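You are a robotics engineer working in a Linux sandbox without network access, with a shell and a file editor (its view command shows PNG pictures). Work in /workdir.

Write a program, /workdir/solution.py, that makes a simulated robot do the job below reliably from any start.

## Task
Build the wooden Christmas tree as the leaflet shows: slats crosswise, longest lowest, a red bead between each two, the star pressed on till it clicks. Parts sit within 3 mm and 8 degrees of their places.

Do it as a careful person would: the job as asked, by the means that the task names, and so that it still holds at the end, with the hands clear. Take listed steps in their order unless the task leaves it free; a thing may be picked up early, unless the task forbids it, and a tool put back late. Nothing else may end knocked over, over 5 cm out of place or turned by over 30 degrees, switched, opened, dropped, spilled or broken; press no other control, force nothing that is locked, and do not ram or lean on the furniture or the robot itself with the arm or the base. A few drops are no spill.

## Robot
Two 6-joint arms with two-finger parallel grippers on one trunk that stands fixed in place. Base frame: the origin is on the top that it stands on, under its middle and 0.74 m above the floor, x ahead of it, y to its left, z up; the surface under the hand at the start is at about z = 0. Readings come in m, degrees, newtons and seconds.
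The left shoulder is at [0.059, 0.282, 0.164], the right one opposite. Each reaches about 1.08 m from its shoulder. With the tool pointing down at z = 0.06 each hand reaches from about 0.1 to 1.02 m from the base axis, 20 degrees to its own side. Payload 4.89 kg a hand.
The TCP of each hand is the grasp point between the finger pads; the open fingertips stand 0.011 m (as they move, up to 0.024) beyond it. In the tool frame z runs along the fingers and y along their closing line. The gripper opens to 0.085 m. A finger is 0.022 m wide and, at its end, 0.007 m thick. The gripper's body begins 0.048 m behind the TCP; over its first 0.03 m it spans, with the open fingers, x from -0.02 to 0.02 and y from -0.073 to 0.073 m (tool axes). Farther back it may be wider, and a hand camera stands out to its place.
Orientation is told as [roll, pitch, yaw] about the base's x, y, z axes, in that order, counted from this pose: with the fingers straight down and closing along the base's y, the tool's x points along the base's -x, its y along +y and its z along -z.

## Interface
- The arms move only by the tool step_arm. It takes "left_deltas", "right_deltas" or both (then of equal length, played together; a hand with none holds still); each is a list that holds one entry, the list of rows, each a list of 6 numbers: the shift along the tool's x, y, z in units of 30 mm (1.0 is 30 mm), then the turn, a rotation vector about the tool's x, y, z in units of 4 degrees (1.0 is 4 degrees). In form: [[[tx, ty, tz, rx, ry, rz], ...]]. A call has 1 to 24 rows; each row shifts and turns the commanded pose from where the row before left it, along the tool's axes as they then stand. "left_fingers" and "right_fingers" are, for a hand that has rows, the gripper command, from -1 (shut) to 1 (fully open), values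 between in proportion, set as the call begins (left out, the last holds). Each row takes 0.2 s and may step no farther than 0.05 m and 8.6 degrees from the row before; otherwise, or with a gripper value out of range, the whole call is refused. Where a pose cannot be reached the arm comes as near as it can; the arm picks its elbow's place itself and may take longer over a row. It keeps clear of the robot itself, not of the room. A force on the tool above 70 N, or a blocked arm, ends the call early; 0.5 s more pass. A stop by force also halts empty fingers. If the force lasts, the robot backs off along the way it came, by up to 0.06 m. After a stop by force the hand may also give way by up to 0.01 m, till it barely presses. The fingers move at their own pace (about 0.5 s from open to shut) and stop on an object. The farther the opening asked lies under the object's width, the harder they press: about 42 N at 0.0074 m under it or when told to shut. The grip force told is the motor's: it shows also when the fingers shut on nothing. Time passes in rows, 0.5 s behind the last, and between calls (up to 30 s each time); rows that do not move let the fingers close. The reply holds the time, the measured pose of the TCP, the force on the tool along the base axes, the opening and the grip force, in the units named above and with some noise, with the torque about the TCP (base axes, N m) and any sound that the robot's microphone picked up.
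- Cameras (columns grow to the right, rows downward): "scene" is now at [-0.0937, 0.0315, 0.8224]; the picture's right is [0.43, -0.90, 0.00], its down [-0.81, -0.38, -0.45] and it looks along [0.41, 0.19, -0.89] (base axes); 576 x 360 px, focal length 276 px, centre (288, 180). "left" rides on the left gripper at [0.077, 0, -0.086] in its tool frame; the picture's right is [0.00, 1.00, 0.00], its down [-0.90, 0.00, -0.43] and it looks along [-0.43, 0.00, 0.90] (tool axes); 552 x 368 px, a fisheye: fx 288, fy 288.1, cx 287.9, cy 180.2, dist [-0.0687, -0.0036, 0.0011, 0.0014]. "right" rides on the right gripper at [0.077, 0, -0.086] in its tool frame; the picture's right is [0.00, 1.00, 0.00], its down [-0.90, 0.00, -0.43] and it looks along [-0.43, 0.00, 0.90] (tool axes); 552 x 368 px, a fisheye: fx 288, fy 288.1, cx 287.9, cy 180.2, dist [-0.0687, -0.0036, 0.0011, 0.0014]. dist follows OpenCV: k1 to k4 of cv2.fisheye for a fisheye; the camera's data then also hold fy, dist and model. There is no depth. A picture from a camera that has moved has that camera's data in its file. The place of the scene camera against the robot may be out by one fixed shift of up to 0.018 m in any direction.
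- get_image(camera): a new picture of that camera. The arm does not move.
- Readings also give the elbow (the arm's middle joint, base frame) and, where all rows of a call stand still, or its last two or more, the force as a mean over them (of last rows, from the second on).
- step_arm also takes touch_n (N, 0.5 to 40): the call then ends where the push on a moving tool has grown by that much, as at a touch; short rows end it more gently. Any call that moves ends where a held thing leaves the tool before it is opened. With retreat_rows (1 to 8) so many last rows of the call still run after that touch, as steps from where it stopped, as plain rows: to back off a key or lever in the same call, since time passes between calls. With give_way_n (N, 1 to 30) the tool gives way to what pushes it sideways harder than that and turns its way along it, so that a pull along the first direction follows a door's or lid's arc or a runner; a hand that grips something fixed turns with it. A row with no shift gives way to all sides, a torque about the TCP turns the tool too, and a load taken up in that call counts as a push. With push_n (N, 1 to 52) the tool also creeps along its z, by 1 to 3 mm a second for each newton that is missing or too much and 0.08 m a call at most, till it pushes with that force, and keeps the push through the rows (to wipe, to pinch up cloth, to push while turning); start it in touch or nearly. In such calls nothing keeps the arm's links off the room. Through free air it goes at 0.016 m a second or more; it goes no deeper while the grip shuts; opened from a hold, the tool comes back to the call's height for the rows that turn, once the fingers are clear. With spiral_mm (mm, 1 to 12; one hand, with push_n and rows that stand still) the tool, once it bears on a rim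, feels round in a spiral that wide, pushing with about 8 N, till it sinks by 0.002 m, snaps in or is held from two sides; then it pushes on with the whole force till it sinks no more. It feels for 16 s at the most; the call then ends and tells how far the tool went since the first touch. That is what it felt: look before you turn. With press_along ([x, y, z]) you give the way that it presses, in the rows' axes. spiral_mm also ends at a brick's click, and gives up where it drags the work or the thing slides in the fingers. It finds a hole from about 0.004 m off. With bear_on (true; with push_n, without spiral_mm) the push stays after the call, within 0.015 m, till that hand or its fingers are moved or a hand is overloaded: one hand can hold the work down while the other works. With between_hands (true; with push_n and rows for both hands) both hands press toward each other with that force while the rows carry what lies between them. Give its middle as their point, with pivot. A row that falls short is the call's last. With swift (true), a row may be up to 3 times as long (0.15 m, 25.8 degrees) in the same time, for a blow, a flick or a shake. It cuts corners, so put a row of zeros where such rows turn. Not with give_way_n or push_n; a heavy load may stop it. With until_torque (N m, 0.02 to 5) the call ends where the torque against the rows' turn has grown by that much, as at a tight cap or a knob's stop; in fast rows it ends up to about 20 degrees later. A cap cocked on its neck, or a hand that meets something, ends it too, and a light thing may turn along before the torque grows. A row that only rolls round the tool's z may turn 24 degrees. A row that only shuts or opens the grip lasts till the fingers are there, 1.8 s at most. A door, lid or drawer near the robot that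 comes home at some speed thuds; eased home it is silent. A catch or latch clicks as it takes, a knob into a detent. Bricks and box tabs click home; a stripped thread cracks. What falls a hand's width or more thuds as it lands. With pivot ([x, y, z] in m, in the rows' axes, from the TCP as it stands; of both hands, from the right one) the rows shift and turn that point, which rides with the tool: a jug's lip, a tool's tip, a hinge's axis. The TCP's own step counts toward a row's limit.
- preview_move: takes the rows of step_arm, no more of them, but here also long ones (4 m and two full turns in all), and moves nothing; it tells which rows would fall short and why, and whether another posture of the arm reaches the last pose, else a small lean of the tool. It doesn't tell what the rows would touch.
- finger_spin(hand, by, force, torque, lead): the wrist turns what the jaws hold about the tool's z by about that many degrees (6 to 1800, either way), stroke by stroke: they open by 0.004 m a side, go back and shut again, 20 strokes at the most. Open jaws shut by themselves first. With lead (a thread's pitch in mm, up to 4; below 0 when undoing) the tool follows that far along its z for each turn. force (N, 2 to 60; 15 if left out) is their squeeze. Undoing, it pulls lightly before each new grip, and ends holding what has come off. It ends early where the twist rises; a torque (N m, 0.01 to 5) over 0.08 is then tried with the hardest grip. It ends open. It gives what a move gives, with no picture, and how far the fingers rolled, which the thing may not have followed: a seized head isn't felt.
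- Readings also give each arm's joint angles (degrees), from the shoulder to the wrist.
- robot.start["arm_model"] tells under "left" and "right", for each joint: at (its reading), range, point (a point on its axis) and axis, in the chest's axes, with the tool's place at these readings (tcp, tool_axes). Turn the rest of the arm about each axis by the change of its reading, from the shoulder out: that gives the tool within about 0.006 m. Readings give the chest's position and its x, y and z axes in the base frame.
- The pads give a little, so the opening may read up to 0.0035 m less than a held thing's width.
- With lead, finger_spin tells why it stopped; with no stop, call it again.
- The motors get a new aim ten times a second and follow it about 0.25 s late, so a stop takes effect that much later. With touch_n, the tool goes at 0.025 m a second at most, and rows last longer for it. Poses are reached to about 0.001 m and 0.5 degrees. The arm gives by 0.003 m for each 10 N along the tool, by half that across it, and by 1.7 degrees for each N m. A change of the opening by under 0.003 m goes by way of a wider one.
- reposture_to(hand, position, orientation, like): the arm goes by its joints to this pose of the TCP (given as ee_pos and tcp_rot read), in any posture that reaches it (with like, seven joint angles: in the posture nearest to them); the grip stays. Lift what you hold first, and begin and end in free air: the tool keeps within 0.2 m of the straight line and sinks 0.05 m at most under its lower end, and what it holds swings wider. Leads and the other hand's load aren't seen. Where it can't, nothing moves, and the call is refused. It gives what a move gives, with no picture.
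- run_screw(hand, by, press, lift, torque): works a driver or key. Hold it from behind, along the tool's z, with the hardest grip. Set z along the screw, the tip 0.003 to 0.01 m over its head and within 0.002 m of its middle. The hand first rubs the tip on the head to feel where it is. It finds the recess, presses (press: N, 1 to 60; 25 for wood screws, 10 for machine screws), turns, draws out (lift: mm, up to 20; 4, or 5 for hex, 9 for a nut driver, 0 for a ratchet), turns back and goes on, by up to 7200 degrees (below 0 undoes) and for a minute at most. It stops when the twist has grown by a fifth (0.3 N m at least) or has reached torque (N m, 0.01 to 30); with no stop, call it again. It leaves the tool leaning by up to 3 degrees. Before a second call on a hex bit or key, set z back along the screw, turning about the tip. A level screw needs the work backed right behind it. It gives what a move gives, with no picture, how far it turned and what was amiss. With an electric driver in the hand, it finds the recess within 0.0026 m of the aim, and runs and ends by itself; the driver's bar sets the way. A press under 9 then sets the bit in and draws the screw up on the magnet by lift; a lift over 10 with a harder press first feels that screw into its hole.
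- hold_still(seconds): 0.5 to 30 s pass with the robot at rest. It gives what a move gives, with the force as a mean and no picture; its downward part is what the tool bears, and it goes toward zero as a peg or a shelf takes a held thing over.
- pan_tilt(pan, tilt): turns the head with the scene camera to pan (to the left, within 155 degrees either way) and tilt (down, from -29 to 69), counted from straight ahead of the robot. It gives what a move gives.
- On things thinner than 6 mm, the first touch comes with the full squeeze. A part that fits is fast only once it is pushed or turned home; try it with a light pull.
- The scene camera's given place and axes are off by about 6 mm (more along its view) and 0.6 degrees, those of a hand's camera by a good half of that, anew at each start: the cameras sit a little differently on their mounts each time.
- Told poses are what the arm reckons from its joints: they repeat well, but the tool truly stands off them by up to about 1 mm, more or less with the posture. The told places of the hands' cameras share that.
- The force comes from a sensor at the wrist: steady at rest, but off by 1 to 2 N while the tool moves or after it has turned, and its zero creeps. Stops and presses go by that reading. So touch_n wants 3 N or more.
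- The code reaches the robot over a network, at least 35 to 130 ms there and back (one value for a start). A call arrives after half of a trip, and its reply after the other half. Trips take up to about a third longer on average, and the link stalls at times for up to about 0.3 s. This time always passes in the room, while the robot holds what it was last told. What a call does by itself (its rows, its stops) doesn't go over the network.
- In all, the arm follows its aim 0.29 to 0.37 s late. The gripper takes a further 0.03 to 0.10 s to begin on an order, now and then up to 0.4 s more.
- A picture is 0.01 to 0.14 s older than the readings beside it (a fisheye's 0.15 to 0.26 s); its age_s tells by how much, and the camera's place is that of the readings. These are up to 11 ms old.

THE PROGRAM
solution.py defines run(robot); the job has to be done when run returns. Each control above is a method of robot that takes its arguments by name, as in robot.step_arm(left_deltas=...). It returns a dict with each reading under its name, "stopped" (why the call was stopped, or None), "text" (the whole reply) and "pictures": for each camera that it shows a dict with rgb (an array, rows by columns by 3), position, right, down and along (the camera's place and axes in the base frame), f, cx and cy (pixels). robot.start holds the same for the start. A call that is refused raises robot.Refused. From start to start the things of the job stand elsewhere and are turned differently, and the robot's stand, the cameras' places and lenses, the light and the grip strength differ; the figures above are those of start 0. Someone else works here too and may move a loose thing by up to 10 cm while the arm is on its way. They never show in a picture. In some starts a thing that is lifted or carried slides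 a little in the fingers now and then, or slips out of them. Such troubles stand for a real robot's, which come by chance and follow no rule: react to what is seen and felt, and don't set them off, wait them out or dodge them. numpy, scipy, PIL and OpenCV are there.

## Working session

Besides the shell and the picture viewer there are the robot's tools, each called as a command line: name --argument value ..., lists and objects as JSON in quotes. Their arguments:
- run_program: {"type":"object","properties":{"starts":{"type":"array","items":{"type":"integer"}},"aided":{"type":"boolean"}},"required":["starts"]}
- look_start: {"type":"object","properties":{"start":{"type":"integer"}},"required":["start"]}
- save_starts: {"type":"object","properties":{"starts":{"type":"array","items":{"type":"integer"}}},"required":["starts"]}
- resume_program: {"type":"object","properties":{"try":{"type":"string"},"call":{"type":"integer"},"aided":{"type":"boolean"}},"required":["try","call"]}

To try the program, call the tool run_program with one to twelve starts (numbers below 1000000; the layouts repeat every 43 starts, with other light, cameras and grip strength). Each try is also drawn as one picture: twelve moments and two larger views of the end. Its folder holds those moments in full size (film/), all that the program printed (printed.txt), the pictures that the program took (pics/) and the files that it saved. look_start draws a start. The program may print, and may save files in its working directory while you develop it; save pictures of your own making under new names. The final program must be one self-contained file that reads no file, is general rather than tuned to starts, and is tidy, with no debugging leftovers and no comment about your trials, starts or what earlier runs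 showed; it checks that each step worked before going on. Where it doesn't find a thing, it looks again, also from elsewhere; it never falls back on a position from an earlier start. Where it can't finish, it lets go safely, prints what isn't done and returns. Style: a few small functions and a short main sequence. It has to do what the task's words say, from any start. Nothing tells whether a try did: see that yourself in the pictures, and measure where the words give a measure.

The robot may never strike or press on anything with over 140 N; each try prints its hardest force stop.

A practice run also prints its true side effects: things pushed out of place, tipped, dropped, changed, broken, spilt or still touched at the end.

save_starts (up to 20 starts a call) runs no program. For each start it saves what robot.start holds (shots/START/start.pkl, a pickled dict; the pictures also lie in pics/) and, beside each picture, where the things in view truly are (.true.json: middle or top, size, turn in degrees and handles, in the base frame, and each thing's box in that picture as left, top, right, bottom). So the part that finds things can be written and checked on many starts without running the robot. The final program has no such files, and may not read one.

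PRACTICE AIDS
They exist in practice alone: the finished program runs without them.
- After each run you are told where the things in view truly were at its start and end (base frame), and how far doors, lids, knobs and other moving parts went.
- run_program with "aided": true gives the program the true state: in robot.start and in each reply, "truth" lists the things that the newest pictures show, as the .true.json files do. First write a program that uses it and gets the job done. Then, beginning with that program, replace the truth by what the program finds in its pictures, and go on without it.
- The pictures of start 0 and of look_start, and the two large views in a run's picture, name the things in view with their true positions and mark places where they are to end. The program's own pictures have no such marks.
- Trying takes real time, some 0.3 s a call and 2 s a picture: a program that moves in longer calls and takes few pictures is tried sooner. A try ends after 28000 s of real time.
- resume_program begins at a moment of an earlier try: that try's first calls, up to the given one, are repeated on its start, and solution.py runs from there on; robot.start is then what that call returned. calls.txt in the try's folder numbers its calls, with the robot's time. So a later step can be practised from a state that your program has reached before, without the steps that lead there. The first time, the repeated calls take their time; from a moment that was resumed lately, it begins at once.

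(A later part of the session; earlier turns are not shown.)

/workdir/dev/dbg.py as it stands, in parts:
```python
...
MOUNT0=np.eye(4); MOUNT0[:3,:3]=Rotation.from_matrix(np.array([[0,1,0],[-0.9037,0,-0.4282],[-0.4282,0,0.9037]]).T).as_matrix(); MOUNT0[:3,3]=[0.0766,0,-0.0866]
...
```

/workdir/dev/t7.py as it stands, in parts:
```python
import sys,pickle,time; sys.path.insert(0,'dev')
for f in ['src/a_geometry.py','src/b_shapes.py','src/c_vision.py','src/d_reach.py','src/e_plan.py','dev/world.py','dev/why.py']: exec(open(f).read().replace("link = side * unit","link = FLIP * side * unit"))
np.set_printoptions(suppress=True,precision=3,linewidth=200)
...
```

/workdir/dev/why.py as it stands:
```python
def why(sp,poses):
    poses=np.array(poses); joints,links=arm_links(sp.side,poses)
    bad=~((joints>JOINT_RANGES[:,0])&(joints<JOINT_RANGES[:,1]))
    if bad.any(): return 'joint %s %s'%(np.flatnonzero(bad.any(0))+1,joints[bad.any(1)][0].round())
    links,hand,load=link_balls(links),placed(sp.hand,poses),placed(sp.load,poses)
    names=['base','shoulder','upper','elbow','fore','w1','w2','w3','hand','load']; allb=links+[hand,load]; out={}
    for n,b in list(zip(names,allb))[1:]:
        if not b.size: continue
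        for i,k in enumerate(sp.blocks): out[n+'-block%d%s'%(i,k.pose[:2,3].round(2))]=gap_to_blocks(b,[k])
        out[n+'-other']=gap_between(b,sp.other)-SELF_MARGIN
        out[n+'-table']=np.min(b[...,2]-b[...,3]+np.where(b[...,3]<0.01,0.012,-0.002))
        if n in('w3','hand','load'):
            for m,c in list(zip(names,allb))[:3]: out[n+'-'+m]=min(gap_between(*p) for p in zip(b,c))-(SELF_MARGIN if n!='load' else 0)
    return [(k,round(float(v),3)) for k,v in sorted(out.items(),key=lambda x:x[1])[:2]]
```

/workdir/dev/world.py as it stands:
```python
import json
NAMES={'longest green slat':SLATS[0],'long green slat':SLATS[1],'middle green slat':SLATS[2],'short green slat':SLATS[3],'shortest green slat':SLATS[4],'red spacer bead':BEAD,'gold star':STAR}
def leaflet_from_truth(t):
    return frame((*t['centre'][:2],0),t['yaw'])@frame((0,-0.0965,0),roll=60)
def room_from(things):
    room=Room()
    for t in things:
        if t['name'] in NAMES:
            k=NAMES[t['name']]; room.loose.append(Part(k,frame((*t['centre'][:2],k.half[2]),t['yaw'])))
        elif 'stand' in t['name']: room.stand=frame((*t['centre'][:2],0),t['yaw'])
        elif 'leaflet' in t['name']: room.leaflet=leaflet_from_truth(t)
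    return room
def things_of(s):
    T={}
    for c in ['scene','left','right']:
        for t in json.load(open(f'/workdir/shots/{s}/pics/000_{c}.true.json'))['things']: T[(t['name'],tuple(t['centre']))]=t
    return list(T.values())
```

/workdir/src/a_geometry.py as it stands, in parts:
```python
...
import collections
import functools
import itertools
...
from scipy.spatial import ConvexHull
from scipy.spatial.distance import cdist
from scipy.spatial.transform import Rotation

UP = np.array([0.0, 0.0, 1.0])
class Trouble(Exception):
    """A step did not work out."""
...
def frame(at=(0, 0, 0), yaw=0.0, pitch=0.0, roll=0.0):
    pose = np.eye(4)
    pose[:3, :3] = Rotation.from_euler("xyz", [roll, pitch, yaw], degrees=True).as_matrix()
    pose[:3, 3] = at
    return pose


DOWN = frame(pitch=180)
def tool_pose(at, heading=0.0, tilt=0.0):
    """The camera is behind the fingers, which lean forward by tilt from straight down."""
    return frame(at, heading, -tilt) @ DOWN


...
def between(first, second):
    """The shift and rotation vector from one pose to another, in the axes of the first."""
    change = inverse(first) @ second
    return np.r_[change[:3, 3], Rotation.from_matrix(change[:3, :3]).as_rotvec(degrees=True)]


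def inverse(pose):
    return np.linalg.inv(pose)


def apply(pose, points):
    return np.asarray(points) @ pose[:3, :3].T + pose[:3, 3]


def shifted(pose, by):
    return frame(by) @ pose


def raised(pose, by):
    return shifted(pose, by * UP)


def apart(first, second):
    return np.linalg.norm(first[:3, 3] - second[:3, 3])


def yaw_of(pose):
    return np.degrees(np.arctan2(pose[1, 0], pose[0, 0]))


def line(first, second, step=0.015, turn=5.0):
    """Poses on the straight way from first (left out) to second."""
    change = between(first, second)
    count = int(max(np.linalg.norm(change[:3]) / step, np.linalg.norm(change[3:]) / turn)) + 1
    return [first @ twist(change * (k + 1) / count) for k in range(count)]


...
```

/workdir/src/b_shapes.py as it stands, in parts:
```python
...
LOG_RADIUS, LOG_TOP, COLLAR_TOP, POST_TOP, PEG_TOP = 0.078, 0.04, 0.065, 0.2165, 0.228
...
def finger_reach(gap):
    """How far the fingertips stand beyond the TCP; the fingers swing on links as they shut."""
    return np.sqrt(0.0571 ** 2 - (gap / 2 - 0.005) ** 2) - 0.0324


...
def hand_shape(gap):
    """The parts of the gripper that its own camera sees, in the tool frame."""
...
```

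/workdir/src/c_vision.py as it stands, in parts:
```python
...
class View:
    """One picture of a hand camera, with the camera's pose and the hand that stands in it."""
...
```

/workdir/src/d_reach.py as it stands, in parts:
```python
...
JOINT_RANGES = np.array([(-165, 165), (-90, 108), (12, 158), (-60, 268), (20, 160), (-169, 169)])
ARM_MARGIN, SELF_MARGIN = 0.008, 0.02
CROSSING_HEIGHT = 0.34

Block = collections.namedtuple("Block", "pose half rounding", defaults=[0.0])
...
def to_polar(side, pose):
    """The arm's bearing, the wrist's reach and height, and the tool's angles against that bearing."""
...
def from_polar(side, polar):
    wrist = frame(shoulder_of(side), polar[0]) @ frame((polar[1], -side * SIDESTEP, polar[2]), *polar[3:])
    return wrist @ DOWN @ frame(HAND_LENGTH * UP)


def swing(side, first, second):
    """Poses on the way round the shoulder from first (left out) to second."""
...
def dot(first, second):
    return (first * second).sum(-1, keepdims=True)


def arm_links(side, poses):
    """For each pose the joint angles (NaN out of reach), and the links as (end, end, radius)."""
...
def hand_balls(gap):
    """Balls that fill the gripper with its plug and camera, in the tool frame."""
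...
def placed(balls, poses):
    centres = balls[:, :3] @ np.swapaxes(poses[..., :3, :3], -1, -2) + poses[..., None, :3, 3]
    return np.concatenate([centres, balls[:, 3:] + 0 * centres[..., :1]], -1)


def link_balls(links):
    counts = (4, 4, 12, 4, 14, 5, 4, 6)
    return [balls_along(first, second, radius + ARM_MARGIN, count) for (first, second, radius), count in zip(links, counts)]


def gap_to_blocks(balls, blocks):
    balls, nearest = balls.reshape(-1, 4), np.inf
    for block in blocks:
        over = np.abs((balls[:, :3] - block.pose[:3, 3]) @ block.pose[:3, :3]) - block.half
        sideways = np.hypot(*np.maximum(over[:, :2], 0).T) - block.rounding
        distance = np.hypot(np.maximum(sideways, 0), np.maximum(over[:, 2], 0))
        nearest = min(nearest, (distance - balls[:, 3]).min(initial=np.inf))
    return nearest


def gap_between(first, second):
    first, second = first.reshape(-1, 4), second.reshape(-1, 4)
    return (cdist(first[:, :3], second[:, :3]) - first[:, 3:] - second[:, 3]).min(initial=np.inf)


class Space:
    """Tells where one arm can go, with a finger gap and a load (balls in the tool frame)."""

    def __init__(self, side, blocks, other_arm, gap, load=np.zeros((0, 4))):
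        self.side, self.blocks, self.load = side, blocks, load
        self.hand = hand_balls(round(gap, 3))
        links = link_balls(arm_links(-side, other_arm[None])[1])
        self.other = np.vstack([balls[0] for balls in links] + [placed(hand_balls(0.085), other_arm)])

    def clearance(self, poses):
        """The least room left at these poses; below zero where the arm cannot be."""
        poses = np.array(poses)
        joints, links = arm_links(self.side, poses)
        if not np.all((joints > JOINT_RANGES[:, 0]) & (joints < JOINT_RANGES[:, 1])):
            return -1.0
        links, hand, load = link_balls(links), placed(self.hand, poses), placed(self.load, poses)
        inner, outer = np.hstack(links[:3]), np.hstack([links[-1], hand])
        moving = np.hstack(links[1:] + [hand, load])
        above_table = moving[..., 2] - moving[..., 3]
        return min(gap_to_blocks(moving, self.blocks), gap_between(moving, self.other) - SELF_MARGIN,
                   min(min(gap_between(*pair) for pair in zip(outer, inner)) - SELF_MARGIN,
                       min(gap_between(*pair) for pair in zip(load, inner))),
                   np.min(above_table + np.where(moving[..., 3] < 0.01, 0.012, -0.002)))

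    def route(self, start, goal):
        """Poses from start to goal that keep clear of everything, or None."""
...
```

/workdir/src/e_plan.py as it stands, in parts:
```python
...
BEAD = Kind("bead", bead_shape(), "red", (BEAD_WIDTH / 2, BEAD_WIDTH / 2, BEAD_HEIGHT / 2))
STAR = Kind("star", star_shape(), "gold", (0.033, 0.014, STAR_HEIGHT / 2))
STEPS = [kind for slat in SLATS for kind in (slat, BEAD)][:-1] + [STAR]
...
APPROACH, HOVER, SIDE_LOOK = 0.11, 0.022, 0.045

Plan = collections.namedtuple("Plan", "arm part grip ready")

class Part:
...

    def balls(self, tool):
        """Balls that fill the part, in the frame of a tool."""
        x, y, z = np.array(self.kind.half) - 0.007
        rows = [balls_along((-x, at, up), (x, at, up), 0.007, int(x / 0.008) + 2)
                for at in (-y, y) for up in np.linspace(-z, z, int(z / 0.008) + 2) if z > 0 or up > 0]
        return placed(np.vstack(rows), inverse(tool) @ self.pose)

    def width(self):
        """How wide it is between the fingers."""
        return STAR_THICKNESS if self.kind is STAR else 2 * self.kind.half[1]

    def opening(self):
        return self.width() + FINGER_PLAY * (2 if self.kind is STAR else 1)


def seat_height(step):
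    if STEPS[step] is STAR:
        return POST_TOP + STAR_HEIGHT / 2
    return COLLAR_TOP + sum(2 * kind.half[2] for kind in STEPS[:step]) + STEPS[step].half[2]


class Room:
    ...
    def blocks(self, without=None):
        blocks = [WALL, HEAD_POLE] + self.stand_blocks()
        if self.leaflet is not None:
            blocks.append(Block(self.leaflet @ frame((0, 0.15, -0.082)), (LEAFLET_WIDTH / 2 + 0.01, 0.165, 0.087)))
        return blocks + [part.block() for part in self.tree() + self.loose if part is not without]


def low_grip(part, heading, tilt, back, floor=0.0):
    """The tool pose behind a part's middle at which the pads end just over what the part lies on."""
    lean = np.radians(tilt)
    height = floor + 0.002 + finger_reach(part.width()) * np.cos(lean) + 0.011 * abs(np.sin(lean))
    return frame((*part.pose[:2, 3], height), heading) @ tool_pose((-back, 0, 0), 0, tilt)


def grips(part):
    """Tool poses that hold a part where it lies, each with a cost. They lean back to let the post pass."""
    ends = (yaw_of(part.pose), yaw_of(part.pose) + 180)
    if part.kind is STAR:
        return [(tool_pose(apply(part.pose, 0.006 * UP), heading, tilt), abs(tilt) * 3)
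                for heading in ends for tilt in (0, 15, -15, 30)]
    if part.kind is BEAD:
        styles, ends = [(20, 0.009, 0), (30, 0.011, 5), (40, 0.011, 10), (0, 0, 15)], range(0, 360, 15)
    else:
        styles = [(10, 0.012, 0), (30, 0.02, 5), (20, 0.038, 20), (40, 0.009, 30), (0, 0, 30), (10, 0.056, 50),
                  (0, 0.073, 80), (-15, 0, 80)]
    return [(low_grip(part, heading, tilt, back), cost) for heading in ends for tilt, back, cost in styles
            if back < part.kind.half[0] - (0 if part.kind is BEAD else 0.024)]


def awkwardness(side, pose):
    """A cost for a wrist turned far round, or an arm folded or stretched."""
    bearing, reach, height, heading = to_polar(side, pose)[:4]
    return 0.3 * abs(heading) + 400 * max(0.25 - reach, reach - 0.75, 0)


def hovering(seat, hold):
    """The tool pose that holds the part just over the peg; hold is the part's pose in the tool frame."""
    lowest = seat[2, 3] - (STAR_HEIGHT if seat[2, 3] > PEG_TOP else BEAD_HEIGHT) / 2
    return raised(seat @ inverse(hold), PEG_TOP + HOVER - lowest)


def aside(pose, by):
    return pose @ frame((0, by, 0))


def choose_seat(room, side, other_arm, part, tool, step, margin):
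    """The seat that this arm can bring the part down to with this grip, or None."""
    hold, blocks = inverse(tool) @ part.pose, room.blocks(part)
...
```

```bash
cd /workdir && python - <<'E'
s=open('src/d_reach.py').read()
i=s.index('def gap_to_blocks')
s=s[:i]+'''def gap_to_blocks(balls, blocks):
    """For each row of balls, the least gap to the blocks."""
    nearest = np.full(len(balls), np.inf)
    for block in blocks:
        x, y, z = np.moveaxis(np.maximum(np.abs((balls[..., :3] - block.pose[:3, 3]) @ block.pose[:3, :3])
                                         - block.half, 0), -1, 0)
        distance = np.sqrt(np.maximum(np.sqrt(x * x + y * y) - block.rounding, 0) ** 2 + z * z)
        nearest = np.minimum(nearest, (distance - balls[..., 3]).min(1))
    return nearest


def gap_between(first, second):
    """For each row, the least gap between the first balls and the second."""
    centres, others = first[..., :3], np.swapaxes(second[..., :3], 1, 2)
    squares = dot(centres, centres) + (others ** 2).sum(1, keepdims=True) - 2 * centres @ others
    return (np.sqrt(np.abs(squares)) - first[..., 3:] - second[:, None, :, 3]).min((1, 2), initial=np.inf)


class Space:
    """Tells where one arm can go, with a finger gap and a load (balls in the tool frame)."""

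    def __init__(self, side, blocks, other_arm, gap, load=np.zeros((0, 4))):
        self.side, self.blocks, self.load = side, blocks, load
        self.hand = hand_balls(round(gap, 3))
        other_arm = other_arm[None]
        self.other = np.hstack(link_balls(arm_links(-side, other_arm)[1]) + [placed(hand_balls(0.085), other_arm)])

    def room_at(self, poses):
        """The room left at each pose; below zero where the arm cannot be."""
        poses, room = np.array(poses), np.full(len(poses), -1.0)
        joints, links = arm_links(self.side, poses)
        able = np.all((joints > JOINT_RANGES[:, 0]) & (joints < JOINT_RANGES[:, 1]), axis=1)
        if able.any():
            links = [balls[able] for balls in link_balls(links)]
            hand, load = placed(self.hand, poses[able]), placed(self.load, poses[able])
            inner, moving = np.hstack(links[:3]), np.hstack(links[1:] + [hand, load])
            over_table = moving[..., 2] - moving[..., 3] + np.where(moving[..., 3] < 0.01, 0.015, 0)
            room[able] = np.min([gap_to_blocks(moving, self.blocks), over_table.min(1),
                                 gap_between(moving, self.other) - SELF_MARGIN, gap_between(load, inner),
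                                 gap_between(np.hstack([links[-1], hand]), inner) - SELF_MARGIN], axis=0)
        return room

    def clearance(self, poses):
        return self.room_at(poses).min()

    def route(self, start, goal):
        """Poses from start to goal that keep clear of everything, or None."""
        if self.clearance([goal]) < 0:
            return None
        needed = min(0.006, self.clearance([start, goal]) - 0.001)
        direct = swing(self.side, start, goal)
        if self.clearance(direct) > (needed if apart(start, goal) < 0.06 else 0.025):
            return direct
        for height in CROSSING_HEIGHTS:
            for rise, fall in itertools.product(self.climbs(start, height, needed), self.climbs(goal, height, needed)):
                across = swing(self.side, rise[-1], fall[-1])
                if self.clearance(across) > needed:
                    return rise[1:] + rise[-1:] + across + fall[::-1]
        return None

    def climbs(self, pose, height, needed):
        """The clear ways from a pose up to a height: straight up, or going outward too."""
        polar = to_polar(self.side, raised(pose, max(height - pose[2, 3], 0)))
        tops = [from_polar(self.side, np.r_[polar[0], reach, polar[2:]])
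                for reach in sorted({max(polar[1], least) for least in (0, 0.28, 0.38, 0.5)})]
        ways = [[pose] + swing(self.side, pose, top) for top in tops]
        return [way for way in ways if self.clearance(way) > needed]
'''
s=s.replace("CROSSING_HEIGHT = 0.34","CROSSING_HEIGHTS = (0.32, 0.42)")
open('src/d_reach.py','w').write(s)

s=open('src/e_plan.py').read()
i=s.index('def low_grip')
s=s[:i]+'''def low_grip(part, heading, tilt, back, floor=0.0):
    """The tool pose behind a part's middle at which the pads end just over what the part lies on."""
    lean = np.radians(tilt)
    height = floor + 0.002 + finger_reach(part.width()) * np.cos(lean) + 0.011 * abs(np.sin(lean))
    return frame((*part.pose[:2, 3], height), heading) @ tool_pose((-back, 0, 0), 0, tilt)


def grips(part):
    """Tool poses that hold a part where it lies, each with a cost. Leaning back lets the post pass."""
    ends = (yaw_of(part.pose), yaw_of(part.pose) + 180)
    if part.kind is STAR:
        return [(tool_pose(apply(part.pose, 0.006 * UP), heading, tilt), abs(tilt) * 3)
                for heading in ends for tilt in (0, 15, -15, 30)]
    if part.kind is BEAD:
        return [(low_grip(part, heading, tilt, 0.011), tilt) for heading in range(0, 360, 15) for tilt in (20, 30, 40)]
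    backs = np.r_[np.arange(0.01, part.kind.half[0] - 0.03, 0.012), part.kind.half[0] - 0.022]
    return [(low_grip(part, heading, tilt, np.sign(tilt + 1) * back), abs(tilt - 20) * 1.5 + 1000 * back)
            for heading in ends for back in backs for tilt in (0, 10, 20, 30, 40, 46, -15, -30, -45, -60)]


def awkwardness(side, pose):
    """A cost for a wrist turned far round, or an arm folded or stretched."""
    bearing, reach, height, heading = to_polar(side, pose)[:4]
    return 0.3 * abs(heading) + 400 * max(0.25 - reach, reach - 0.75, 0)


def hovering(tool, step):
    """From the tool's pose at a seat, the one that holds the part just over the peg."""
    return raised(tool, PEG_TOP + HOVER - seat_height(step) + STEPS[step].half[2])


def aside(pose, by):
    return pose @ frame((0, by, 0))


def parking(room, side):
    """A pose high out of the way, with the shoulder turned clear of the tree."""
    tree = [Block(room.stand, (0, 0, 0.3), 0.11)] if room.stand is not None else []
    for bearing in range(0, 70, 10):
        pose = from_polar(side, (-side * bearing, 0.2, 0.73, 0, -60, 0))
        if gap_to_blocks(np.hstack(link_balls(arm_links(side, pose[None])[1])), tree)[0] > 0.005:
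            break
    return pose


class Handling:
    """Works out how one arm can handle one part while the other arm is parked."""

    def __init__(self, room, side, part):
        self.room, self.side, self.part = room, side, part
        self.bare = Space(side, room.blocks(part), parking(room, -side), part.opening())

    def laden(self, hold):
        space = copy.copy(self.bare)
        space.load = placed(self.part.balls(), hold)
        return space

    def approach(self, grip, hold, margin):
        """The pose from which the hand goes straight to this grip and draws the part back, or None."""
        for ready in (grip @ frame(-APPROACH * UP), raised(grip, APPROACH), raised(grip, 0.6 * APPROACH),
                      raised(grip @ frame(-0.08 * UP), -0.02)):
            way = [grip] + line(grip, ready)
            if self.bare.clearance(way) > margin and self.laden(hold).clearance(way) > 0:
                return ready
        return None

    def seat_from(self, start, hold, step, margin):
        """The seat that the hand can bring the part down to, or None."""
        seats, laden = self.room.seats(step), self.laden(hold)
        downs = [seat @ inverse(hold) for seat in seats]
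        for k in sorted(np.flatnonzero(self.bare.room_at(downs) > margin), key=lambda k: awkwardness(self.side, downs[k])):
            over = hovering(downs[k], step)
            if (self.bare.clearance(line(downs[k], over, 0.03)) > margin
                    and laden.clearance([aside(over, by) for by in (-SIDE_LOOK, SIDE_LOOK)]) > 0
                    and laden.route(start, over)):
                return seats[k]
        return None


def picks(room, parts, starts):
    """Ways to take one of the parts, the roomy and easy ones first; starts has each side's tool pose."""
    options = []
    for side, part in itertools.product(starts, parts):
        handling = Handling(room, side, part)
        poses, costs = zip(*grips(part))
        options += [(cost + awkwardness(side, grip), handling, grip)
                    for grip, cost, free in zip(poses, costs, handling.bare.room_at(poses)) if free > 0]
    for margin in (0.005, 0.0):
        for _, handling, grip in sorted(options, key=lambda option: option[0]):
            yield handling, grip, inverse(grip) @ handling.part.pose, margin


def plan_seating(room, parts, step, starts):
    """How to bring one of the parts to the seat of this step in one go, or None."""
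    for handling, grip, hold, margin in picks(room, parts, starts):
        if handling.bare.room_at([seat @ inverse(hold) for seat in room.seats(step)]).max() > margin:
            ready = handling.approach(grip, hold, margin)
            if ready is not None and handling.bare.route(starts[handling.side], ready):
                seat = handling.seat_from(ready, hold, step, margin)
                if seat is not None:
                    return Plan(handling.side, handling.part, grip, ready, seat)
    return None
'''
s=s.replace('''Plan = collections.namedtuple("Plan", "arm part grip ready")''','''Plan = collections.namedtuple("Plan", "side part grip ready target")''')
s=s.replace('''    def balls(self, tool):
        """Balls that fill the part, in the frame of a tool."""''','''    def balls(self):
        """Balls that fill the part, in its own frame."""''').replace("return placed(np.vstack(rows), inverse(tool) @ self.pose)","return np.vstack(rows)")
open('src/e_plan.py','w').write(s)
s=open('src/a_geometry.py').read()
s=s.replace("import functools","import copy\nimport functools").replace("from scipy.spatial.distance import cdist\n","")
open('src/a_geometry.py','w').write(s)
s=open('dev/why.py').read()
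s=s.replace("gap_to_blocks(b,[k])","gap_to_blocks(b,[k]).min()").replace("gap_between(b,sp.other)","gap_between(b,sp.other).min()").replace("min(gap_between(*p) for p in zip(b,c))","gap_between(b,c).min()").replace("0.012,-0.002","0.015,0")
open('dev/why.py','w').write(s)
E
cat > dev/t4.py <<'E'
import sys,pickle,time; sys.path.insert(0,'dev')
for f in ['src/a_geometry.py','src/b_shapes.py','src/c_vision.py','src/d_reach.py','src/e_plan.py','dev/world.py']: exec(open(f).read())
np.set_printoptions(suppress=True,precision=3,linewidth=200)
for s in map(int,sys.argv[1:]):
    room=room_from(things_of(s)); t=time.time(); txt=[]
    for step in range(10):
        ps=[p for p in room.loose if p.kind is STEPS[step]]
        starts={k:parking(room,k) for k in(1,-1)}
        plan=plan_seating(room,ps,step,starts) if ps else None
        if plan:
            h=inverse(plan.part.pose)@plan.grip
            txt.append('%s%d/%d'%('LR'[plan.side<0],round(-to_polar(1,plan.grip)[4]),round(1000*np.hypot(*h[:2,3])))); room.loose.remove(plan.part)
            if step==0: room.stand=frame(room.stand[:3,3],yaw_of(plan.target))
        elif ps: 
            can=set()
            for handling,grip,hold,m in picks(room,ps,starts):
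                if handling.side in can or m: continue
                r=handling.approach(grip,hold,m)
                if r is not None and handling.bare.route(starts[handling.side],r) and handling.laden(hold).route(r,tool_pose((0.45,0.2*handling.side,0.35),0,20)): can.add(handling.side)
            txt.append('***%s'%list(can)); room.loose.remove(ps[0])
        else: txt.append('?')
        room.done+=1
    print(s,' '.join('%-8s'%x for x in txt),'%.1fs'%(time.time()-t),flush=True)
E
export OMP_NUM_THREADS=1; (python dev/t4.py $(seq 0 9) & python dev/t4.py $(seq 10 19); wait) | sort -n
```

```text
0 R40/10   R40/11   ***[1, -1] R40/11   L46/10   R30/11   L10/10   R20/11   R0/10    R0/0     1.6s
1 L30/22   R40/11   L46/10   L40/11   L20/22   R30/11   R20/10   R20/11   L20/10   L0/0     1.2s
2 R40/10   R40/11   L-45/10  R40/11   L20/22   R30/11   L20/10   R20/11   R20/10   L0/0     1.1s
3 L30/22   R40/11   L40/10   R40/11   L20/22   R30/11   R20/10   R20/11   R10/10   R0/0     1.2s
4 L30/22   L40/11   R40/78   L40/11   L20/22   R30/11   L10/10   R20/11   L20/10   R0/0     1.1s
5 R30/22   R40/11   L30/22   R40/11   R30/10   R30/11   R20/10   R20/11   R20/10   R0/0     1.0s
6 L30/22   R40/11   R30/22   L40/11   L20/22   L30/11   R20/10   R20/11   R20/10   L0/0     1.2s
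7 R40/10   L40/11   L-60/22  R40/11   L20/22   R30/11   L20/10   R20/11   R20/10   R0/0     1.7s
8 L30/22   R40/11   L30/22   L40/11   R30/22   R30/11   L10/10   L20/11   L20/10   R0/0     1.1s
9 L30/22   L40/11   R30/22   L40/11   L20/22   L30/11   R20/10   R20/11   L20/10   L0/0     1.2s
10 R30/22   R40/11   L46/46   R40/11   L20/22   R30/11   L20/10   R20/11   L20/10   L0/0     1.0s
11 L30/22   L40/11   L-45/10  R40/11   L20/22   R30/11   R20/10   R20/11   L20/10   L0/0     1.1s
12 L30/22   L40/11   L-60/10  R40/11   L20/22   R30/11   L10/10   R20/11   R20/10   L0/0     1.1s
13 L30/22   R40/11   L30/22   R40/11   L20/22   R30/11   L20/10   R20/11   R20/10   L0/0     1.2s
14 R30/22   R40/11   ***[1]   R40/11   L20/22   L30/11   R20/10   R20/11   R20/10   L0/0     1.4s
15 L30/22   R40/11   L-30/34  R40/11   L20/22   R30/11   L20/10   R20/11   R20/10   L0/0     1.1s
16 L30/22   R40/11   L-60/10  L40/11   L20/22   L30/11   R20/10   R20/11   L20/10   R0/0     1.1s
17 L30/22   L40/11   L40/10   L40/11   L20/22   R30/11   L20/10   L20/11   R20/10   R0/0     1.2s
18 R30/22   R40/11   L-60/10  R40/11   L20/22   R30/11   L20/10   L20/11   R0/10    L0/0     2.2s
19 L30/22   R40/11   L30/22   R40/11   L20/22   R30/11   R20/10   R20/11   R20/10   R0/0     1.2s
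```

```bash
cd /workdir && python - <<'E'
s=open('src/e_plan.py').read()
s=s.replace("(0, 10, 20, 30, 40, 46, -15, -30, -45, -60)","(0, 10, 20, 30, 40, 46, -15, -30, -45, -55)")
s+='''

def free_spots(room, part):
    """Poses for a part on bare table, the nearest first."""
    spots = np.array([frame((x, y, part.kind.half[2]), yaw) for x in np.arange(0.28, 0.58, 0.07)
                      for y in np.arange(-0.28, 0.5, 0.07) for yaw in range(0, 360, 30)])
    spots = spots[gap_to_blocks(placed(part.balls(), spots), room.blocks(part)) > 0.025]
    return np.array(sorted(spots, key=lambda spot: apart(spot, part.pose)))


def plan_relay(room, parts, step, starts):
    """How to put one of the parts down at a place from which it can be seated, or None."""
    spots, hopeless, tries = {part: free_spots(room, part) for part in parts}, set(), 0
    for handling, grip, hold, margin in picks(room, parts, starts):
        part, ready = handling.part, handling.approach(grip, hold, margin)
        if ready is None or not handling.bare.route(starts[handling.side], ready):
            continue
        for k in np.flatnonzero(handling.bare.room_at(spots[part] @ inverse(hold)) > 0.008)[::3]:
            spot, tries = spots[part][k], tries + 1
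            if tries > 200:
                return None
            over = None if (part, k) in hopeless else handling.approach(spot @ inverse(hold), hold, 0.005)
            if over is not None and handling.laden(hold).route(ready, over):
                later, moved = copy.copy(room), Part(part.kind, spot)
                later.loose = [moved if other is part else other for other in room.loose]
                if plan_seating(later, [moved], step, {side: parking(room, side) for side in starts}, (0.005,)):
                    return Plan(handling.side, part, grip, ready, spot)
                hopeless.add((part, k))
    return None
'''
s=s.replace("def picks(room, parts, starts):","def picks(room, parts, starts, margins=(0.005, 0.0)):").replace("for margin in (0.005, 0.0):","for margin in margins:")
s=s.replace('''def plan_seating(room, parts, step, starts):
    """How to bring one of the parts to the seat of this step in one go, or None."""
    for handling, grip, hold, margin in picks(room, parts, starts):''','''def plan_seating(room, parts, step, starts, margins=(0.005, 0.0)):
    """How to bring one of the parts to the seat of this step in one go, or None."""
    for handling, grip, hold, margin in picks(room, parts, starts, margins):''')
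open('src/e_plan.py','w').write(s)
E
cat > dev/t4.py <<'E'
import sys,pickle,time; sys.path.insert(0,'dev')
for f in ['src/a_geometry.py','src/b_shapes.py','src/c_vision.py','src/d_reach.py','src/e_plan.py','dev/world.py']: exec(open(f).read())
np.set_printoptions(suppress=True,precision=3,linewidth=200)
def synth(s):
    room=room_from(things_of(s%20))
    if s<20: return room
    rng=np.random.default_rng(s); base=np.array([0.06,0.42])
    def jit(p,a,b): return frame(p[:3,3]+np.r_[rng.normal(0,a,2),0],yaw_of(p)+rng.normal(0,b))
    for k in range(100):
        st=jit(room.stand,0.025,45)
        if np.linalg.norm(st[:2,3]-base)>0.21 and min(gap_to_blocks(placed(p.balls(),p.pose[None]),[Block(st,(0,0,0.04),0.085)])[0] for p in room.loose)>0.02: room.stand=st; break
    for p in room.loose*2:
        for k in range(30):
            q=jit(p.pose,0.018,12); b=placed(p.balls(),q[None])
            if gap_to_blocks(b,room.blocks(p))[0]>0.02 and np.linalg.norm(q[:2,3]-base)>0.135 and gap_to_blocks(b,[Block(frame((*base,0)),(0,0,1),0.1)])[0]>0: p.pose=q; break
    return room
if __name__=='__main__':
  for s in map(int,sys.argv[1:]):
    room=synth(s); t=time.time(); txt=[]
    for step in range(10):
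        ps=[p for p in room.loose if p.kind is STEPS[step]]
        starts={k:parking(room,k) for k in(1,-1)}; pre=''
        plan=plan_seating(room,ps,step,starts) if ps else None
        if ps and not plan:
            r=plan_relay(room,ps,step,starts)
            if r: r.part.pose=r.target; pre='LR'[r.side<0].lower()+'>'; plan=plan_seating(room,ps,step,starts)
        if plan:
            h=inverse(plan.part.pose)@plan.grip
            txt.append(pre+'%s%d/%d'%('LR'[plan.side<0],round(-to_polar(1,plan.grip)[4]),round(1000*np.hypot(*h[:2,3])))); room.loose.remove(plan.part)
            if step==0: room.stand=frame(room.stand[:3,3],yaw_of(plan.target))
        elif ps: txt.append('***%s%d st%s'%(ps[0].pose[:2,3],yaw_of(ps[0].pose),room.stand[:2,3])); room.loose.remove(ps[0])
        else: txt.append('?')
        room.done+=1
    print(s,' '.join('%-8s'%x for x in txt),'%.1fs'%(time.time()-t),flush=True)
E
export OMP_NUM_THREADS=1; (python dev/t4.py $(seq 0 2 199) & python dev/t4.py $(seq 1 2 199); wait) | sort -n > dev/plan.txt; head -20 dev/plan.txt | cut -c1-60; grep -c '>' dev/plan.txt; grep '\*\*\*' dev/plan.txt
```

```text
0 R40/10   R40/11   l>L20/46 R40/11   L46/10   R30/11   L10/
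1 L30/22   R40/11   L46/10   L40/11   L20/22   R30/11   R20/
2 R40/10   R40/11   L-45/10  R40/11   L20/22   R30/11   L20/
3 L30/22   R40/11   L40/10   R40/11   L20/22   R30/11   R20/
4 L30/22   L40/11   L-55/78  L40/11   L20/22   R30/11   L10/
5 R30/22   R40/11   L30/22   R40/11   R30/10   R30/11   R20/
6 L30/22   R40/11   R30/22   L40/11   L20/22   L30/11   R20/
7 R40/10   L40/11   L-55/34  R40/11   L20/22   R30/11   L20/
8 L30/22   R40/11   L30/22   L40/11   R30/22   R30/11   L10/
9 L30/22   L40/11   R30/22   L40/11   L20/22   L30/11   R20/
10 R30/22   R40/11   L46/46   R40/11   L20/22   R30/11   L20
11 L30/22   L40/11   L-45/10  R40/11   L20/22   R30/11   R20
12 L30/22   L40/11   L-55/22  R40/11   L20/22   R30/11   L10
13 L30/22   R40/11   L30/22   R40/11   L20/22   R30/11   L20
14 R30/22   R40/11   l>L20/46 R40/11   L20/22   L30/11   R20
15 L30/22   R40/11   L-30/34  R40/11   L20/22   R30/11   L20
16 L30/22   R40/11   L-55/10  L40/11   L20/22   L30/11   R20
17 L30/22   L40/11   L40/10   L40/11   L20/22   R30/11   L20
18 R30/22   R40/11   L-55/22  R40/11   L20/22   R30/11   L20
19 L30/22   R40/11   L30/22   R40/11   L20/22   R30/11   R20
11
33 R40/10   R40/11   L20/46   R40/11   ***[0.392 0.568]62 st[0.288 0.257] L30/11   R20/10   R20/11   R20/10   L0/0     1.4s
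40 R40/10   R40/11   ***[0.194 0.462]-90 st[0.1   0.186] R40/11   R46/22   R30/11   R20/10   R20/11   L0/10    L0/0     3.3s
53 L30/22   R40/11   L-45/10  R40/11   ***[0.379 0.544]67 st[0.281 0.251] L30/11   L20/10   R20/11   L20/10   R0/0     1.5s
71 L30/22   R40/11   ***[0.197 0.441]-67 st[0.312 0.215] R40/11   L20/22   R30/11   R20/10   L20/11   L20/10   L0/0     1.3s
73 L30/22   R40/11   ***[0.246 0.511]-76 st[0.251 0.29 ] R40/11   R-30/10  R30/11   R20/10   R20/11   L20/10   L0/0     22.6s
82 L30/22   R40/11   L-45/10  R40/11   ***[0.3  0.45]-93 st[0.259 0.235] R30/11   L20/10   L20/11   L20/10   L0/0     31.8s
87 R40/10   L40/11   ***[0.228 0.396]86 st[0.272 0.154] R40/11   L20/22   R30/11   L20/10   R20/11   L20/10   L0/0     2.0s
102 R30/22   R40/11   ***[0.193 0.491]-83 st[0.232 0.263] R40/11   ***[0.288 0.466]-81 st[0.232 0.263] L30/11   R20/10   R20/11   L20/10   L0/0     38.3s
120 R40/10   R40/11   ***[0.199 0.487]-97 st[0.133 0.199] R40/11   R40/10   R30/11   R20/10   R20/11   R20/10   L0/0     7.1s
131 L30/22   R40/11   ***[0.233 0.435]-80 st[0.309 0.233] R40/11   L20/22   L30/11   L20/10   R20/11   L20/10   L0/0     1.6s
133 L30/22   R40/11   ***[0.224 0.504]-107 st[0.243 0.273] R40/11   L40/10   R30/11   R20/10   R20/11   R20/10   L0/0     12.9s
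134 L30/22   R40/11   L-45/10  R40/11   L20/22   R30/11   R20/10   ***[0.219 0.033]6 st[0.306 0.155] R20/10   R0/0     1.2s
174 R30/22   R40/11   L-55/34  R40/11   L20/22   R30/11   R20/10   ***[0.207 0.056]9 st[0.291 0.173] R20/10   R0/0     1.0s
180 L20/70   R40/11   ***[0.224 0.494]-86 st[0.14  0.195] R40/11   R30/22   R30/11   R20/10   R20/11   R10/10   L0/0     14.0s
182 R40/10   R40/11   L46/46   R40/11   ***[0.287 0.531]-84 st[0.201 0.237] R30/11   L20/10   L20/11   R20/10   L0/0     45.9s
```

```bash
cd /workdir && cat src/e_plan.py && grep -c '' dev/plan.txt && grep -c '\*\*\*' dev/plan.txt
```

```text
# ---------------------------------------------------------------- the parts, the room and the choice of grips

Kind = collections.namedtuple("Kind", "name shape colour half")
SLATS = [Kind(name + " slat", slat_shape(length), "green", (length / 2, SLAT_WIDTH / 2, SLAT_HEIGHT / 2))
         for name, length in zip(("longest", "long", "middle", "short", "shortest"), SLAT_LENGTHS)]
BEAD = Kind("bead", bead_shape(), "red", (BEAD_WIDTH / 2, BEAD_WIDTH / 2, BEAD_HEIGHT / 2))
STAR = Kind("star", star_shape(), "gold", (0.033, 0.014, STAR_HEIGHT / 2))
STEPS = [kind for slat in SLATS for kind in (slat, BEAD)][:-1] + [STAR]
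STAND = stand_shape()

WALL = Block(frame((1.235, 0, 0)), (0.5, 2, 2))
HEAD_POLE = Block(frame(), (0, 0, 1), 0.055)
FINGER_PLAY = 0.011
APPROACH, HOVER, SIDE_LOOK = 0.11, 0.022, 0.045

Plan = collections.namedtuple("Plan", "side part grip ready target")


class Part:
    def __init__(self, kind, pose):
        self.kind, self.pose = kind, pose

    def block(self):
        if self.kind is BEAD:
            return Block(self.pose, (0, 0, BEAD_HEIGHT / 2), BEAD_WIDTH / 2)
        return Block(self.pose, self.kind.half)

    def balls(self):
        """Balls that fill the part, in its own frame."""
        x, y, z = np.array(self.kind.half) - 0.007
        rows = [balls_along((-x, at, up), (x, at, up), 0.007, int(x / 0.008) + 2)
                for at in (-y, y) for up in np.linspace(-z, z, int(z / 0.008) + 2) if z > 0 or up > 0]
        return np.vstack(rows)

    def width(self):
        """How wide it is between the fingers."""
        return STAR_THICKNESS if self.kind is STAR else 2 * self.kind.half[1]

    def opening(self):
        return self.width() + FINGER_PLAY * (2 if self.kind is STAR else 1)


def seat_height(step):
    if STEPS[step] is STAR:
        return POST_TOP + STAR_HEIGHT / 2
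    return COLLAR_TOP + sum(2 * kind.half[2] for kind in STEPS[:step]) + STEPS[step].half[2]


class Room:
    """What is known of the table. The stand's x axis lies along the longest slat once that is on."""

    def __init__(self):
        self.stand = self.leaflet = None
        self.loose, self.done = [], 0

    def seat(self, step, turn=0):
        return self.stand @ frame(seat_height(step) * UP, turn + (90 if step % 4 == 2 else 0))

    def seats(self, step):
        """All poses in which the part of this step sits right."""
        return [self.seat(step, turn) for turn in range(0, 360, 15 if STEPS[step] is BEAD else 180 if step else 90)]

    def tree(self):
        return [Part(STEPS[step], self.seat(step)) for step in range(self.done)]

    def stand_blocks(self):
        if self.stand is None:
            return []
        return [Block(self.stand, (0, 0, LOG_TOP), LOG_RADIUS + 0.005), Block(self.stand, (0, 0, COLLAR_TOP), 0.014),
                Block(self.stand, (POST_HALF, POST_HALF, POST_TOP)), Block(self.stand, (0, 0, PEG_TOP), 0.003)]

    def blocks(self, without=None):
        blocks = [WALL, HEAD_POLE] + self.stand_blocks()
        if self.leaflet is not None:
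            blocks.append(Block(self.leaflet @ frame((0, 0.15, -0.082)), (LEAFLET_WIDTH / 2 + 0.01, 0.165, 0.087)))
        return blocks + [part.block() for part in self.tree() + self.loose if part is not without]


def low_grip(part, heading, tilt, back, floor=0.0):
    """The tool pose behind a part's middle at which the pads end just over what the part lies on."""
    lean = np.radians(tilt)
    height = floor + 0.002 + finger_reach(part.width()) * np.cos(lean) + 0.011 * abs(np.sin(lean))
    return frame((*part.pose[:2, 3], height), heading) @ tool_pose((-back, 0, 0), 0, tilt)


def grips(part):
    """Tool poses that hold a part where it lies, each with a cost. Leaning back lets the post pass."""
    ends = (yaw_of(part.pose), yaw_of(part.pose) + 180)
    if part.kind is STAR:
        return [(tool_pose(apply(part.pose, 0.006 * UP), heading, tilt), abs(tilt) * 3)
                for heading in ends for tilt in (0, 15, -15, 30)]
    if part.kind is BEAD:
        return [(low_grip(part, heading, tilt, 0.011), tilt) for heading in range(0, 360, 15) for tilt in (20, 30, 40)]
    backs = np.r_[np.arange(0.01, part.kind.half[0] - 0.03, 0.012), part.kind.half[0] - 0.022]
    return [(low_grip(part, heading, tilt, np.sign(tilt + 1) * back), abs(tilt - 20) * 1.5 + 1000 * back)
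            for heading in ends for back in backs for tilt in (0, 10, 20, 30, 40, 46, -15, -30, -45, -55)]


def awkwardness(side, pose):
    """A cost for a wrist turned far round, or an arm folded or stretched."""
    bearing, reach, height, heading = to_polar(side, pose)[:4]
    return 0.3 * abs(heading) + 400 * max(0.25 - reach, reach - 0.75, 0)


def hovering(tool, step):
    """From the tool's pose at a seat, the one that holds the part just over the peg."""
    return raised(tool, PEG_TOP + HOVER - seat_height(step) + STEPS[step].half[2])


def aside(pose, by):
    return pose @ frame((0, by, 0))


def parking(room, side):
    """A pose high out of the way, with the shoulder turned clear of the tree."""
    tree = [Block(room.stand, (0, 0, 0.3), 0.11)] if room.stand is not None else []
    for bearing in range(0, 70, 10):
        pose = from_polar(side, (-side * bearing, 0.2, 0.73, 0, -60, 0))
        if gap_to_blocks(np.hstack(link_balls(arm_links(side, pose[None])[1])), tree)[0] > 0.005:
            break
    return pose


class Handling:
    """Works out how one arm can handle one part while the other arm is parked."""

    def __init__(self, room, side, part):
        self.room, self.side, self.part = room, side, part
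        self.bare = Space(side, room.blocks(part), parking(room, -side), part.opening())

    def laden(self, hold):
        space = copy.copy(self.bare)
        space.load = placed(self.part.balls(), hold)
        return space

    def approach(self, grip, hold, margin):
        """The pose from which the hand goes straight to this grip and draws the part back, or None."""
        for ready in (grip @ frame(-APPROACH * UP), raised(grip, APPROACH), raised(grip, 0.6 * APPROACH),
                      raised(grip @ frame(-0.08 * UP), -0.02)):
            way = [grip] + line(grip, ready)
            if self.bare.clearance(way) > margin and self.laden(hold).clearance(way) > 0:
                return ready
        return None

    def seat_from(self, start, hold, step, margin):
        """The seat that the hand can bring the part down to, or None."""
        seats, laden = self.room.seats(step), self.laden(hold)
        downs = [seat @ inverse(hold) for seat in seats]
        for k in sorted(np.flatnonzero(self.bare.room_at(downs) > margin), key=lambda k: awkwardness(self.side, downs[k])):
            over = hovering(downs[k], step)
            if (self.bare.clearance(line(downs[k], over, 0.03)) > margin
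                    and laden.clearance([aside(over, by) for by in (-SIDE_LOOK, SIDE_LOOK)]) > 0
                    and laden.route(start, over)):
                return seats[k]
        return None


def picks(room, parts, starts, margins=(0.005, 0.0)):
    """Ways to take one of the parts, the roomy and easy ones first; starts has each side's tool pose."""
    options = []
    for side, part in itertools.product(starts, parts):
        handling = Handling(room, side, part)
        poses, costs = zip(*grips(part))
        options += [(cost + awkwardness(side, grip), handling, grip)
                    for grip, cost, free in zip(poses, costs, handling.bare.room_at(poses)) if free > 0]
    for margin in margins:
        for _, handling, grip in sorted(options, key=lambda option: option[0]):
            yield handling, grip, inverse(grip) @ handling.part.pose, margin


def plan_seating(room, parts, step, starts, margins=(0.005, 0.0)):
    """How to bring one of the parts to the seat of this step in one go, or None."""
    for handling, grip, hold, margin in picks(room, parts, starts, margins):
        if handling.bare.room_at([seat @ inverse(hold) for seat in room.seats(step)]).max() > margin:
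            ready = handling.approach(grip, hold, margin)
            if ready is not None and handling.bare.route(starts[handling.side], ready):
                seat = handling.seat_from(ready, hold, step, margin)
                if seat is not None:
                    return Plan(handling.side, handling.part, grip, ready, seat)
    return None


def free_spots(room, part):
    """Poses for a part on bare table, the nearest first."""
    spots = np.array([frame((x, y, part.kind.half[2]), yaw) for x in np.arange(0.28, 0.58, 0.07)
                      for y in np.arange(-0.28, 0.5, 0.07) for yaw in range(0, 360, 30)])
    spots = spots[gap_to_blocks(placed(part.balls(), spots), room.blocks(part)) > 0.025]
    return np.array(sorted(spots, key=lambda spot: apart(spot, part.pose)))


def plan_relay(room, parts, step, starts):
    """How to put one of the parts down at a place from which it can be seated, or None."""
    spots, hopeless, tries = {part: free_spots(room, part) for part in parts}, set(), 0
    for handling, grip, hold, margin in picks(room, parts, starts):
        part, ready = handling.part, handling.approach(grip, hold, margin)
        if ready is None or not handling.bare.route(starts[handling.side], ready):
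            continue
        for k in np.flatnonzero(handling.bare.room_at(spots[part] @ inverse(hold)) > 0.008)[::3]:
            spot, tries = spots[part][k], tries + 1
            if tries > 200:
                return None
            over = None if (part, k) in hopeless else handling.approach(spot @ inverse(hold), hold, 0.005)
            if over is not None and handling.laden(hold).route(ready, over):
                later, moved = copy.copy(room), Part(part.kind, spot)
                later.loose = [moved if other is part else other for other in room.loose]
                if plan_seating(later, [moved], step, {side: parking(room, side) for side in starts}, (0.005,)):
                    return Plan(handling.side, part, grip, ready, spot)
                hopeless.add((part, k))
    return None
200
15
```

```bash
cd /workdir && cat > src/f_arm.py <<'E'


# ---------------------------------------------------------------- moving an arm

ROW_UNITS = np.array([0.03] * 3 + [4.0] * 3)
WIDEST_GAP = 0.085
CAMERA_MOUNT = frame((0.0766, 0, -0.0866), pitch=-25.35) @ frame(yaw=90)


class Arm:
    """One arm with its gripper and hand camera."""

    def __init__(self, robot, side):
        self.robot, self.side = robot, side
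        self.name = "left" if side > 0 else "right"
        self.mount, self.white = CAMERA_MOUNT, None
        self.note(robot.start)
        self.aim = self.pose

    def note(self, reply):
        self.pose = frame(reply[self.name + "_ee_pos"], *reply[self.name + "_tcp_rot"][::-1]) @ DOWN
        self.gap = reply[self.name + "_finger_gap"]
        self.force = np.array(reply[self.name + "_ft_force"])
        self.told = reply["text"]

    def move(self, poses, opening=None, **options):
        """Goes through the poses; tells whether the hand came to the last one."""
        if opening is not None:
            options[self.name + "_fingers"] = 2 * opening / WIDEST_GAP - 1
        for first in range(0, len(poses), 24):
            leg = poses[first:first + 24]
            rows = [(between(*pair) / ROW_UNITS).tolist() for pair in zip([self.aim] + leg, leg)]
            reply = self.robot.step_arm(**{self.name + "_deltas": [rows]}, **options)
            self.note(reply)
            self.aim = leg[-1]
            miss = between(self.aim, self.pose)
            if reply["stopped"] or np.linalg.norm(miss[:3]) > 0.004 or np.linalg.norm(miss[3:]) > 1.5:
                self.aim = self.pose
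                return False
        return True

    def slide(self, goal, step=0.015, **options):
        """Goes straight to a pose, in rows of this length."""
        return self.move(line(self.aim, goal, step), **options)

    def set_fingers(self, opening):
        self.move([self.aim] * 3, opening)

    def settle(self, goal):
        """Takes out what the hand still stands off a pose."""
        for _ in range(2):
            if apart(self.pose, goal) > 0.0005:
                self.move([shifted(self.aim, (goal - self.pose)[:3, 3])] * 2)

    def look(self):
        picture = self.robot.get_image(camera=self.name)["pictures"][self.name]
        if self.white is None:
            self.white = np.median(picture["rgb"][60:300, 200:380].reshape(-1, 3), axis=0)
        return View(picture, self.pose @ self.mount, (hand_shape(round(self.gap, 4)), self.pose), self.white)
E
cat > dev/aided1.py <<'E'


import pickle, json
np.set_printoptions(suppress=True, precision=2, linewidth=200)
class Spy:
    def __init__(s, r): s.r=r; s.start=r.start; s.last=r.start; s.n=0; s.tag=''; s.truth=r.start.get('truth'); s.read=r.start
    def step_arm(s, **k):
        r=s.r.step_arm(**k); s.read=r; h='left' if 'left_deltas' in k else 'right'
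        extra={a:b for a,b in r.items() if not a.startswith(('left_','right_','chest','head','text','truth','time','stopped','pictures'))}
        print('   %6.1f %s n=%d %s pos %s rot %s F %s M %s gap %s gf %s %s %s'%(r['time'],h[0],len(k[h+'_deltas'][0]),{a:(round(b,2) if isinstance(b,float) else b) for a,b in k.items() if 'deltas' not in a},r[h+'_ee_pos'],r[h+'_tcp_rot'],r[h+'_ft_force'],r[h+'_moment'],r[h+'_finger_gap'],r[h+'_finger_force'],r['stopped'] or '',extra or ''))
        return r
    def get_image(s, camera):
        r=s.r.get_image(camera=camera); s.n+=1; s.truth=r.get('truth')
        pickle.dump(dict(picture=r['pictures'][camera],truth=s.truth,hand=camera,pos=s.read[camera+'_ee_pos'],rot=s.read[camera+'_tcp_rot'],gap=s.read[camera+'_finger_gap'],tag=s.tag),open('v%03d_%s.pkl'%(s.n,s.tag),'wb'))
        return r
def truth_of(spy,part):
    c=[t for t in spy.truth if NAMES.get(t['name']) is part.kind]
    return min(c,key=lambda t:np.linalg.norm(np.array(t['centre'])-part.pose[:3,3])) if c else None
def run(robot):
    spy=Spy(robot); arms={s:Arm(spy,s) for s in(1,-1)}
    room=room_from(list({(t['name'],tuple(t['centre'])):t for t in robot.start['truth']}.values()))
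    print(len(room.loose),'parts')
    def travel(arm,goal,space=None,opening=None):
        if apart(arm.aim,goal)<1e-3 and np.allclose(arm.aim,goal,atol=0.01): return
        space=space or Space(arm.side,room.blocks(),arms[-arm.side].aim,0.085)
        way=space.route(arm.aim,goal)
        if not way: raise Trouble('no route')
        if not arm.move(way,opening): raise Trouble('stopped '+arm.told)
    for a in arms.values(): a.slide(raised(a.aim,0.42-a.aim[2,3]),0.03)
    travel(arms[1],parking(room,1))
    spy.tag='survey'
    for at,hd in(((0.42,-0.2,0.38),0),((0.3,-0.15,0.38),0),((0.3,0.05,0.38),0)):
        travel(arms[-1],tool_pose(at,hd)); arms[-1].look()
    travel(arms[-1],parking(room,-1))
    for at,hd in(((0.36,0.25,0.40),15),((0.36,0.19,0.40),15),((0.42,0.25,0.40),15)):
        travel(arms[1],tool_pose(at,hd)); arms[1].look()
    while room.done<10:
        step=room.done; ps=[p for p in room.loose if p.kind is STEPS[step]]; starts={s:a.aim for s,a in arms.items()}
        plan=plan_seating(room,ps,step,starts); relay=plan is None
        if relay: plan=plan_relay(room,ps,step,starts)
        arm,part=arms[plan.side],plan.part; H=Handling(room,plan.side,part); hold=inverse(plan.grip)@part.pose
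        print('STEP',step,part.kind.name,arm.name,'relay' if relay else '',to_polar(plan.side,plan.grip),(inverse(part.pose)@plan.grip)[:3,3]*1000)
        travel(arms[-plan.side],parking(room,-plan.side))
        travel(arm,plan.ready,opening=part.opening())
        spy.tag='%d_ready'%step; arm.look(); t=truth_of(spy,part); print(t)
        if t and np.linalg.norm(np.array(t['centre'][:2])-part.pose[:2,3])>0.002:
            print('MOVED'); part.pose=frame((*t['centre'][:2],part.kind.half[2]),t['yaw']); continue
        arm.slide(plan.grip@frame(-0.015*UP) if False else line(plan.grip,plan.ready,0.02)[0]); arm.slide(plan.grip,0.004,touch_n=6)
        spy.tag='%d_open'%step; arm.look(); print(truth_of(spy,part))
        arm.set_fingers(0); spy.tag='%d_shut'%step; arm.look(); print(truth_of(spy,part))
        arm.slide(plan.ready)
        down=plan.target@inverse(hold)
        if relay:
            over=H.approach(down,hold,0.005); travel(arm,over,H.laden(hold)); arm.slide(raised(down,0.006)); arm.slide(raised(down,-0.004),0.001,touch_n=4)
            arm.set_fingers(part.opening()); arm.slide(over); part.pose=plan.target; continue
        if step==0: room.stand=frame(room.stand[:3,3],yaw_of(plan.target))
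        over=hovering(down,step); travel(arm,over,H.laden(hold))
        for k,by in enumerate((-SIDE_LOOK,SIDE_LOOK,0)):
            arm.slide(aside(over,by)); spy.tag='%d_over%d'%(step,k); arm.look()
        print([(t['name'],t['centre'],t['yaw'],t['tilt']) for t in spy.truth if 'stand' in t['name'] or NAMES.get(t['name']) is part.kind],'expected',(arm.pose@hold)[:3,3]*1000)
        bottom=seat_height(step)-part.kind.half[2]
        at=lambda z: raised(down,z-bottom)
        arm.slide(at(PEG_TOP+0.003)); arm.settle(at(PEG_TOP+0.003))
        if part.kind is STAR:
            arm.slide(at(POST_TOP-0.004),0.001,touch_n=4)
            arm.move([arm.aim]*10,push_n=15); print(arm.told)
            arm.move([arm.aim]*10,push_n=30); print(arm.told)
        else:
            ok=arm.slide(at(POST_TOP-0.008),0.0012,touch_n=4)
            if not ok and bottom<0.2:
                print('ENTRY FAILED'); spy.tag='%d_stuck'%step; arm.look()
                arm.move([arm.aim]*2,push_n=10,spiral_mm=4,press_along=(-arm.aim[2,:3]).tolist()); print(arm.told)
            if bottom<0.2: arm.slide(raised(arm.aim,bottom+0.005-(arm.aim@hold)[2,3]+part.kind.half[2]),0.005,touch_n=10)
            arm.slide(raised(arm.aim,-0.012),0.001,touch_n=4)
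        print('seat error',((arm.pose@hold)[:3,3]-plan.target[:3,3])*1000)
        arm.set_fingers(part.opening()); spy.tag='%d_seated'%step; arm.look()
        print([(t['name'],t['centre'],t['yaw'],t['tilt']) for t in spy.truth if 'stand' in t['name'] or NAMES.get(t['name']) is part.kind])
        arm.slide(raised(arm.aim,over[2,3]-arm.aim[2,3]+(0.04 if part.kind is STAR else 0)))
        spy.tag='%d_after'%step; arm.look()
        room.loose.remove(part); room.done+=1
    for a in arms.values(): travel(a,parking(room,a.side))
E
python - <<'E'
import numpy as np
for f in ['src/a_geometry.py','src/b_shapes.py','src/c_vision.py','src/d_reach.py','src/e_plan.py','src/f_arm.py','dev/dbg.py']: exec(open('/workdir/'+f).read())
print(between(CAMERA_MOUNT,MOUNT0))
E
cat src/[a-f]_*.py dev/world.py dev/aided1.py > solution.py && python -c "import solution"
```

```text
[ 1.54074396e-33 -6.93889390e-18  1.38777878e-17 -2.98904920e-03
  1.51454099e-15  5.98649537e-15]
```

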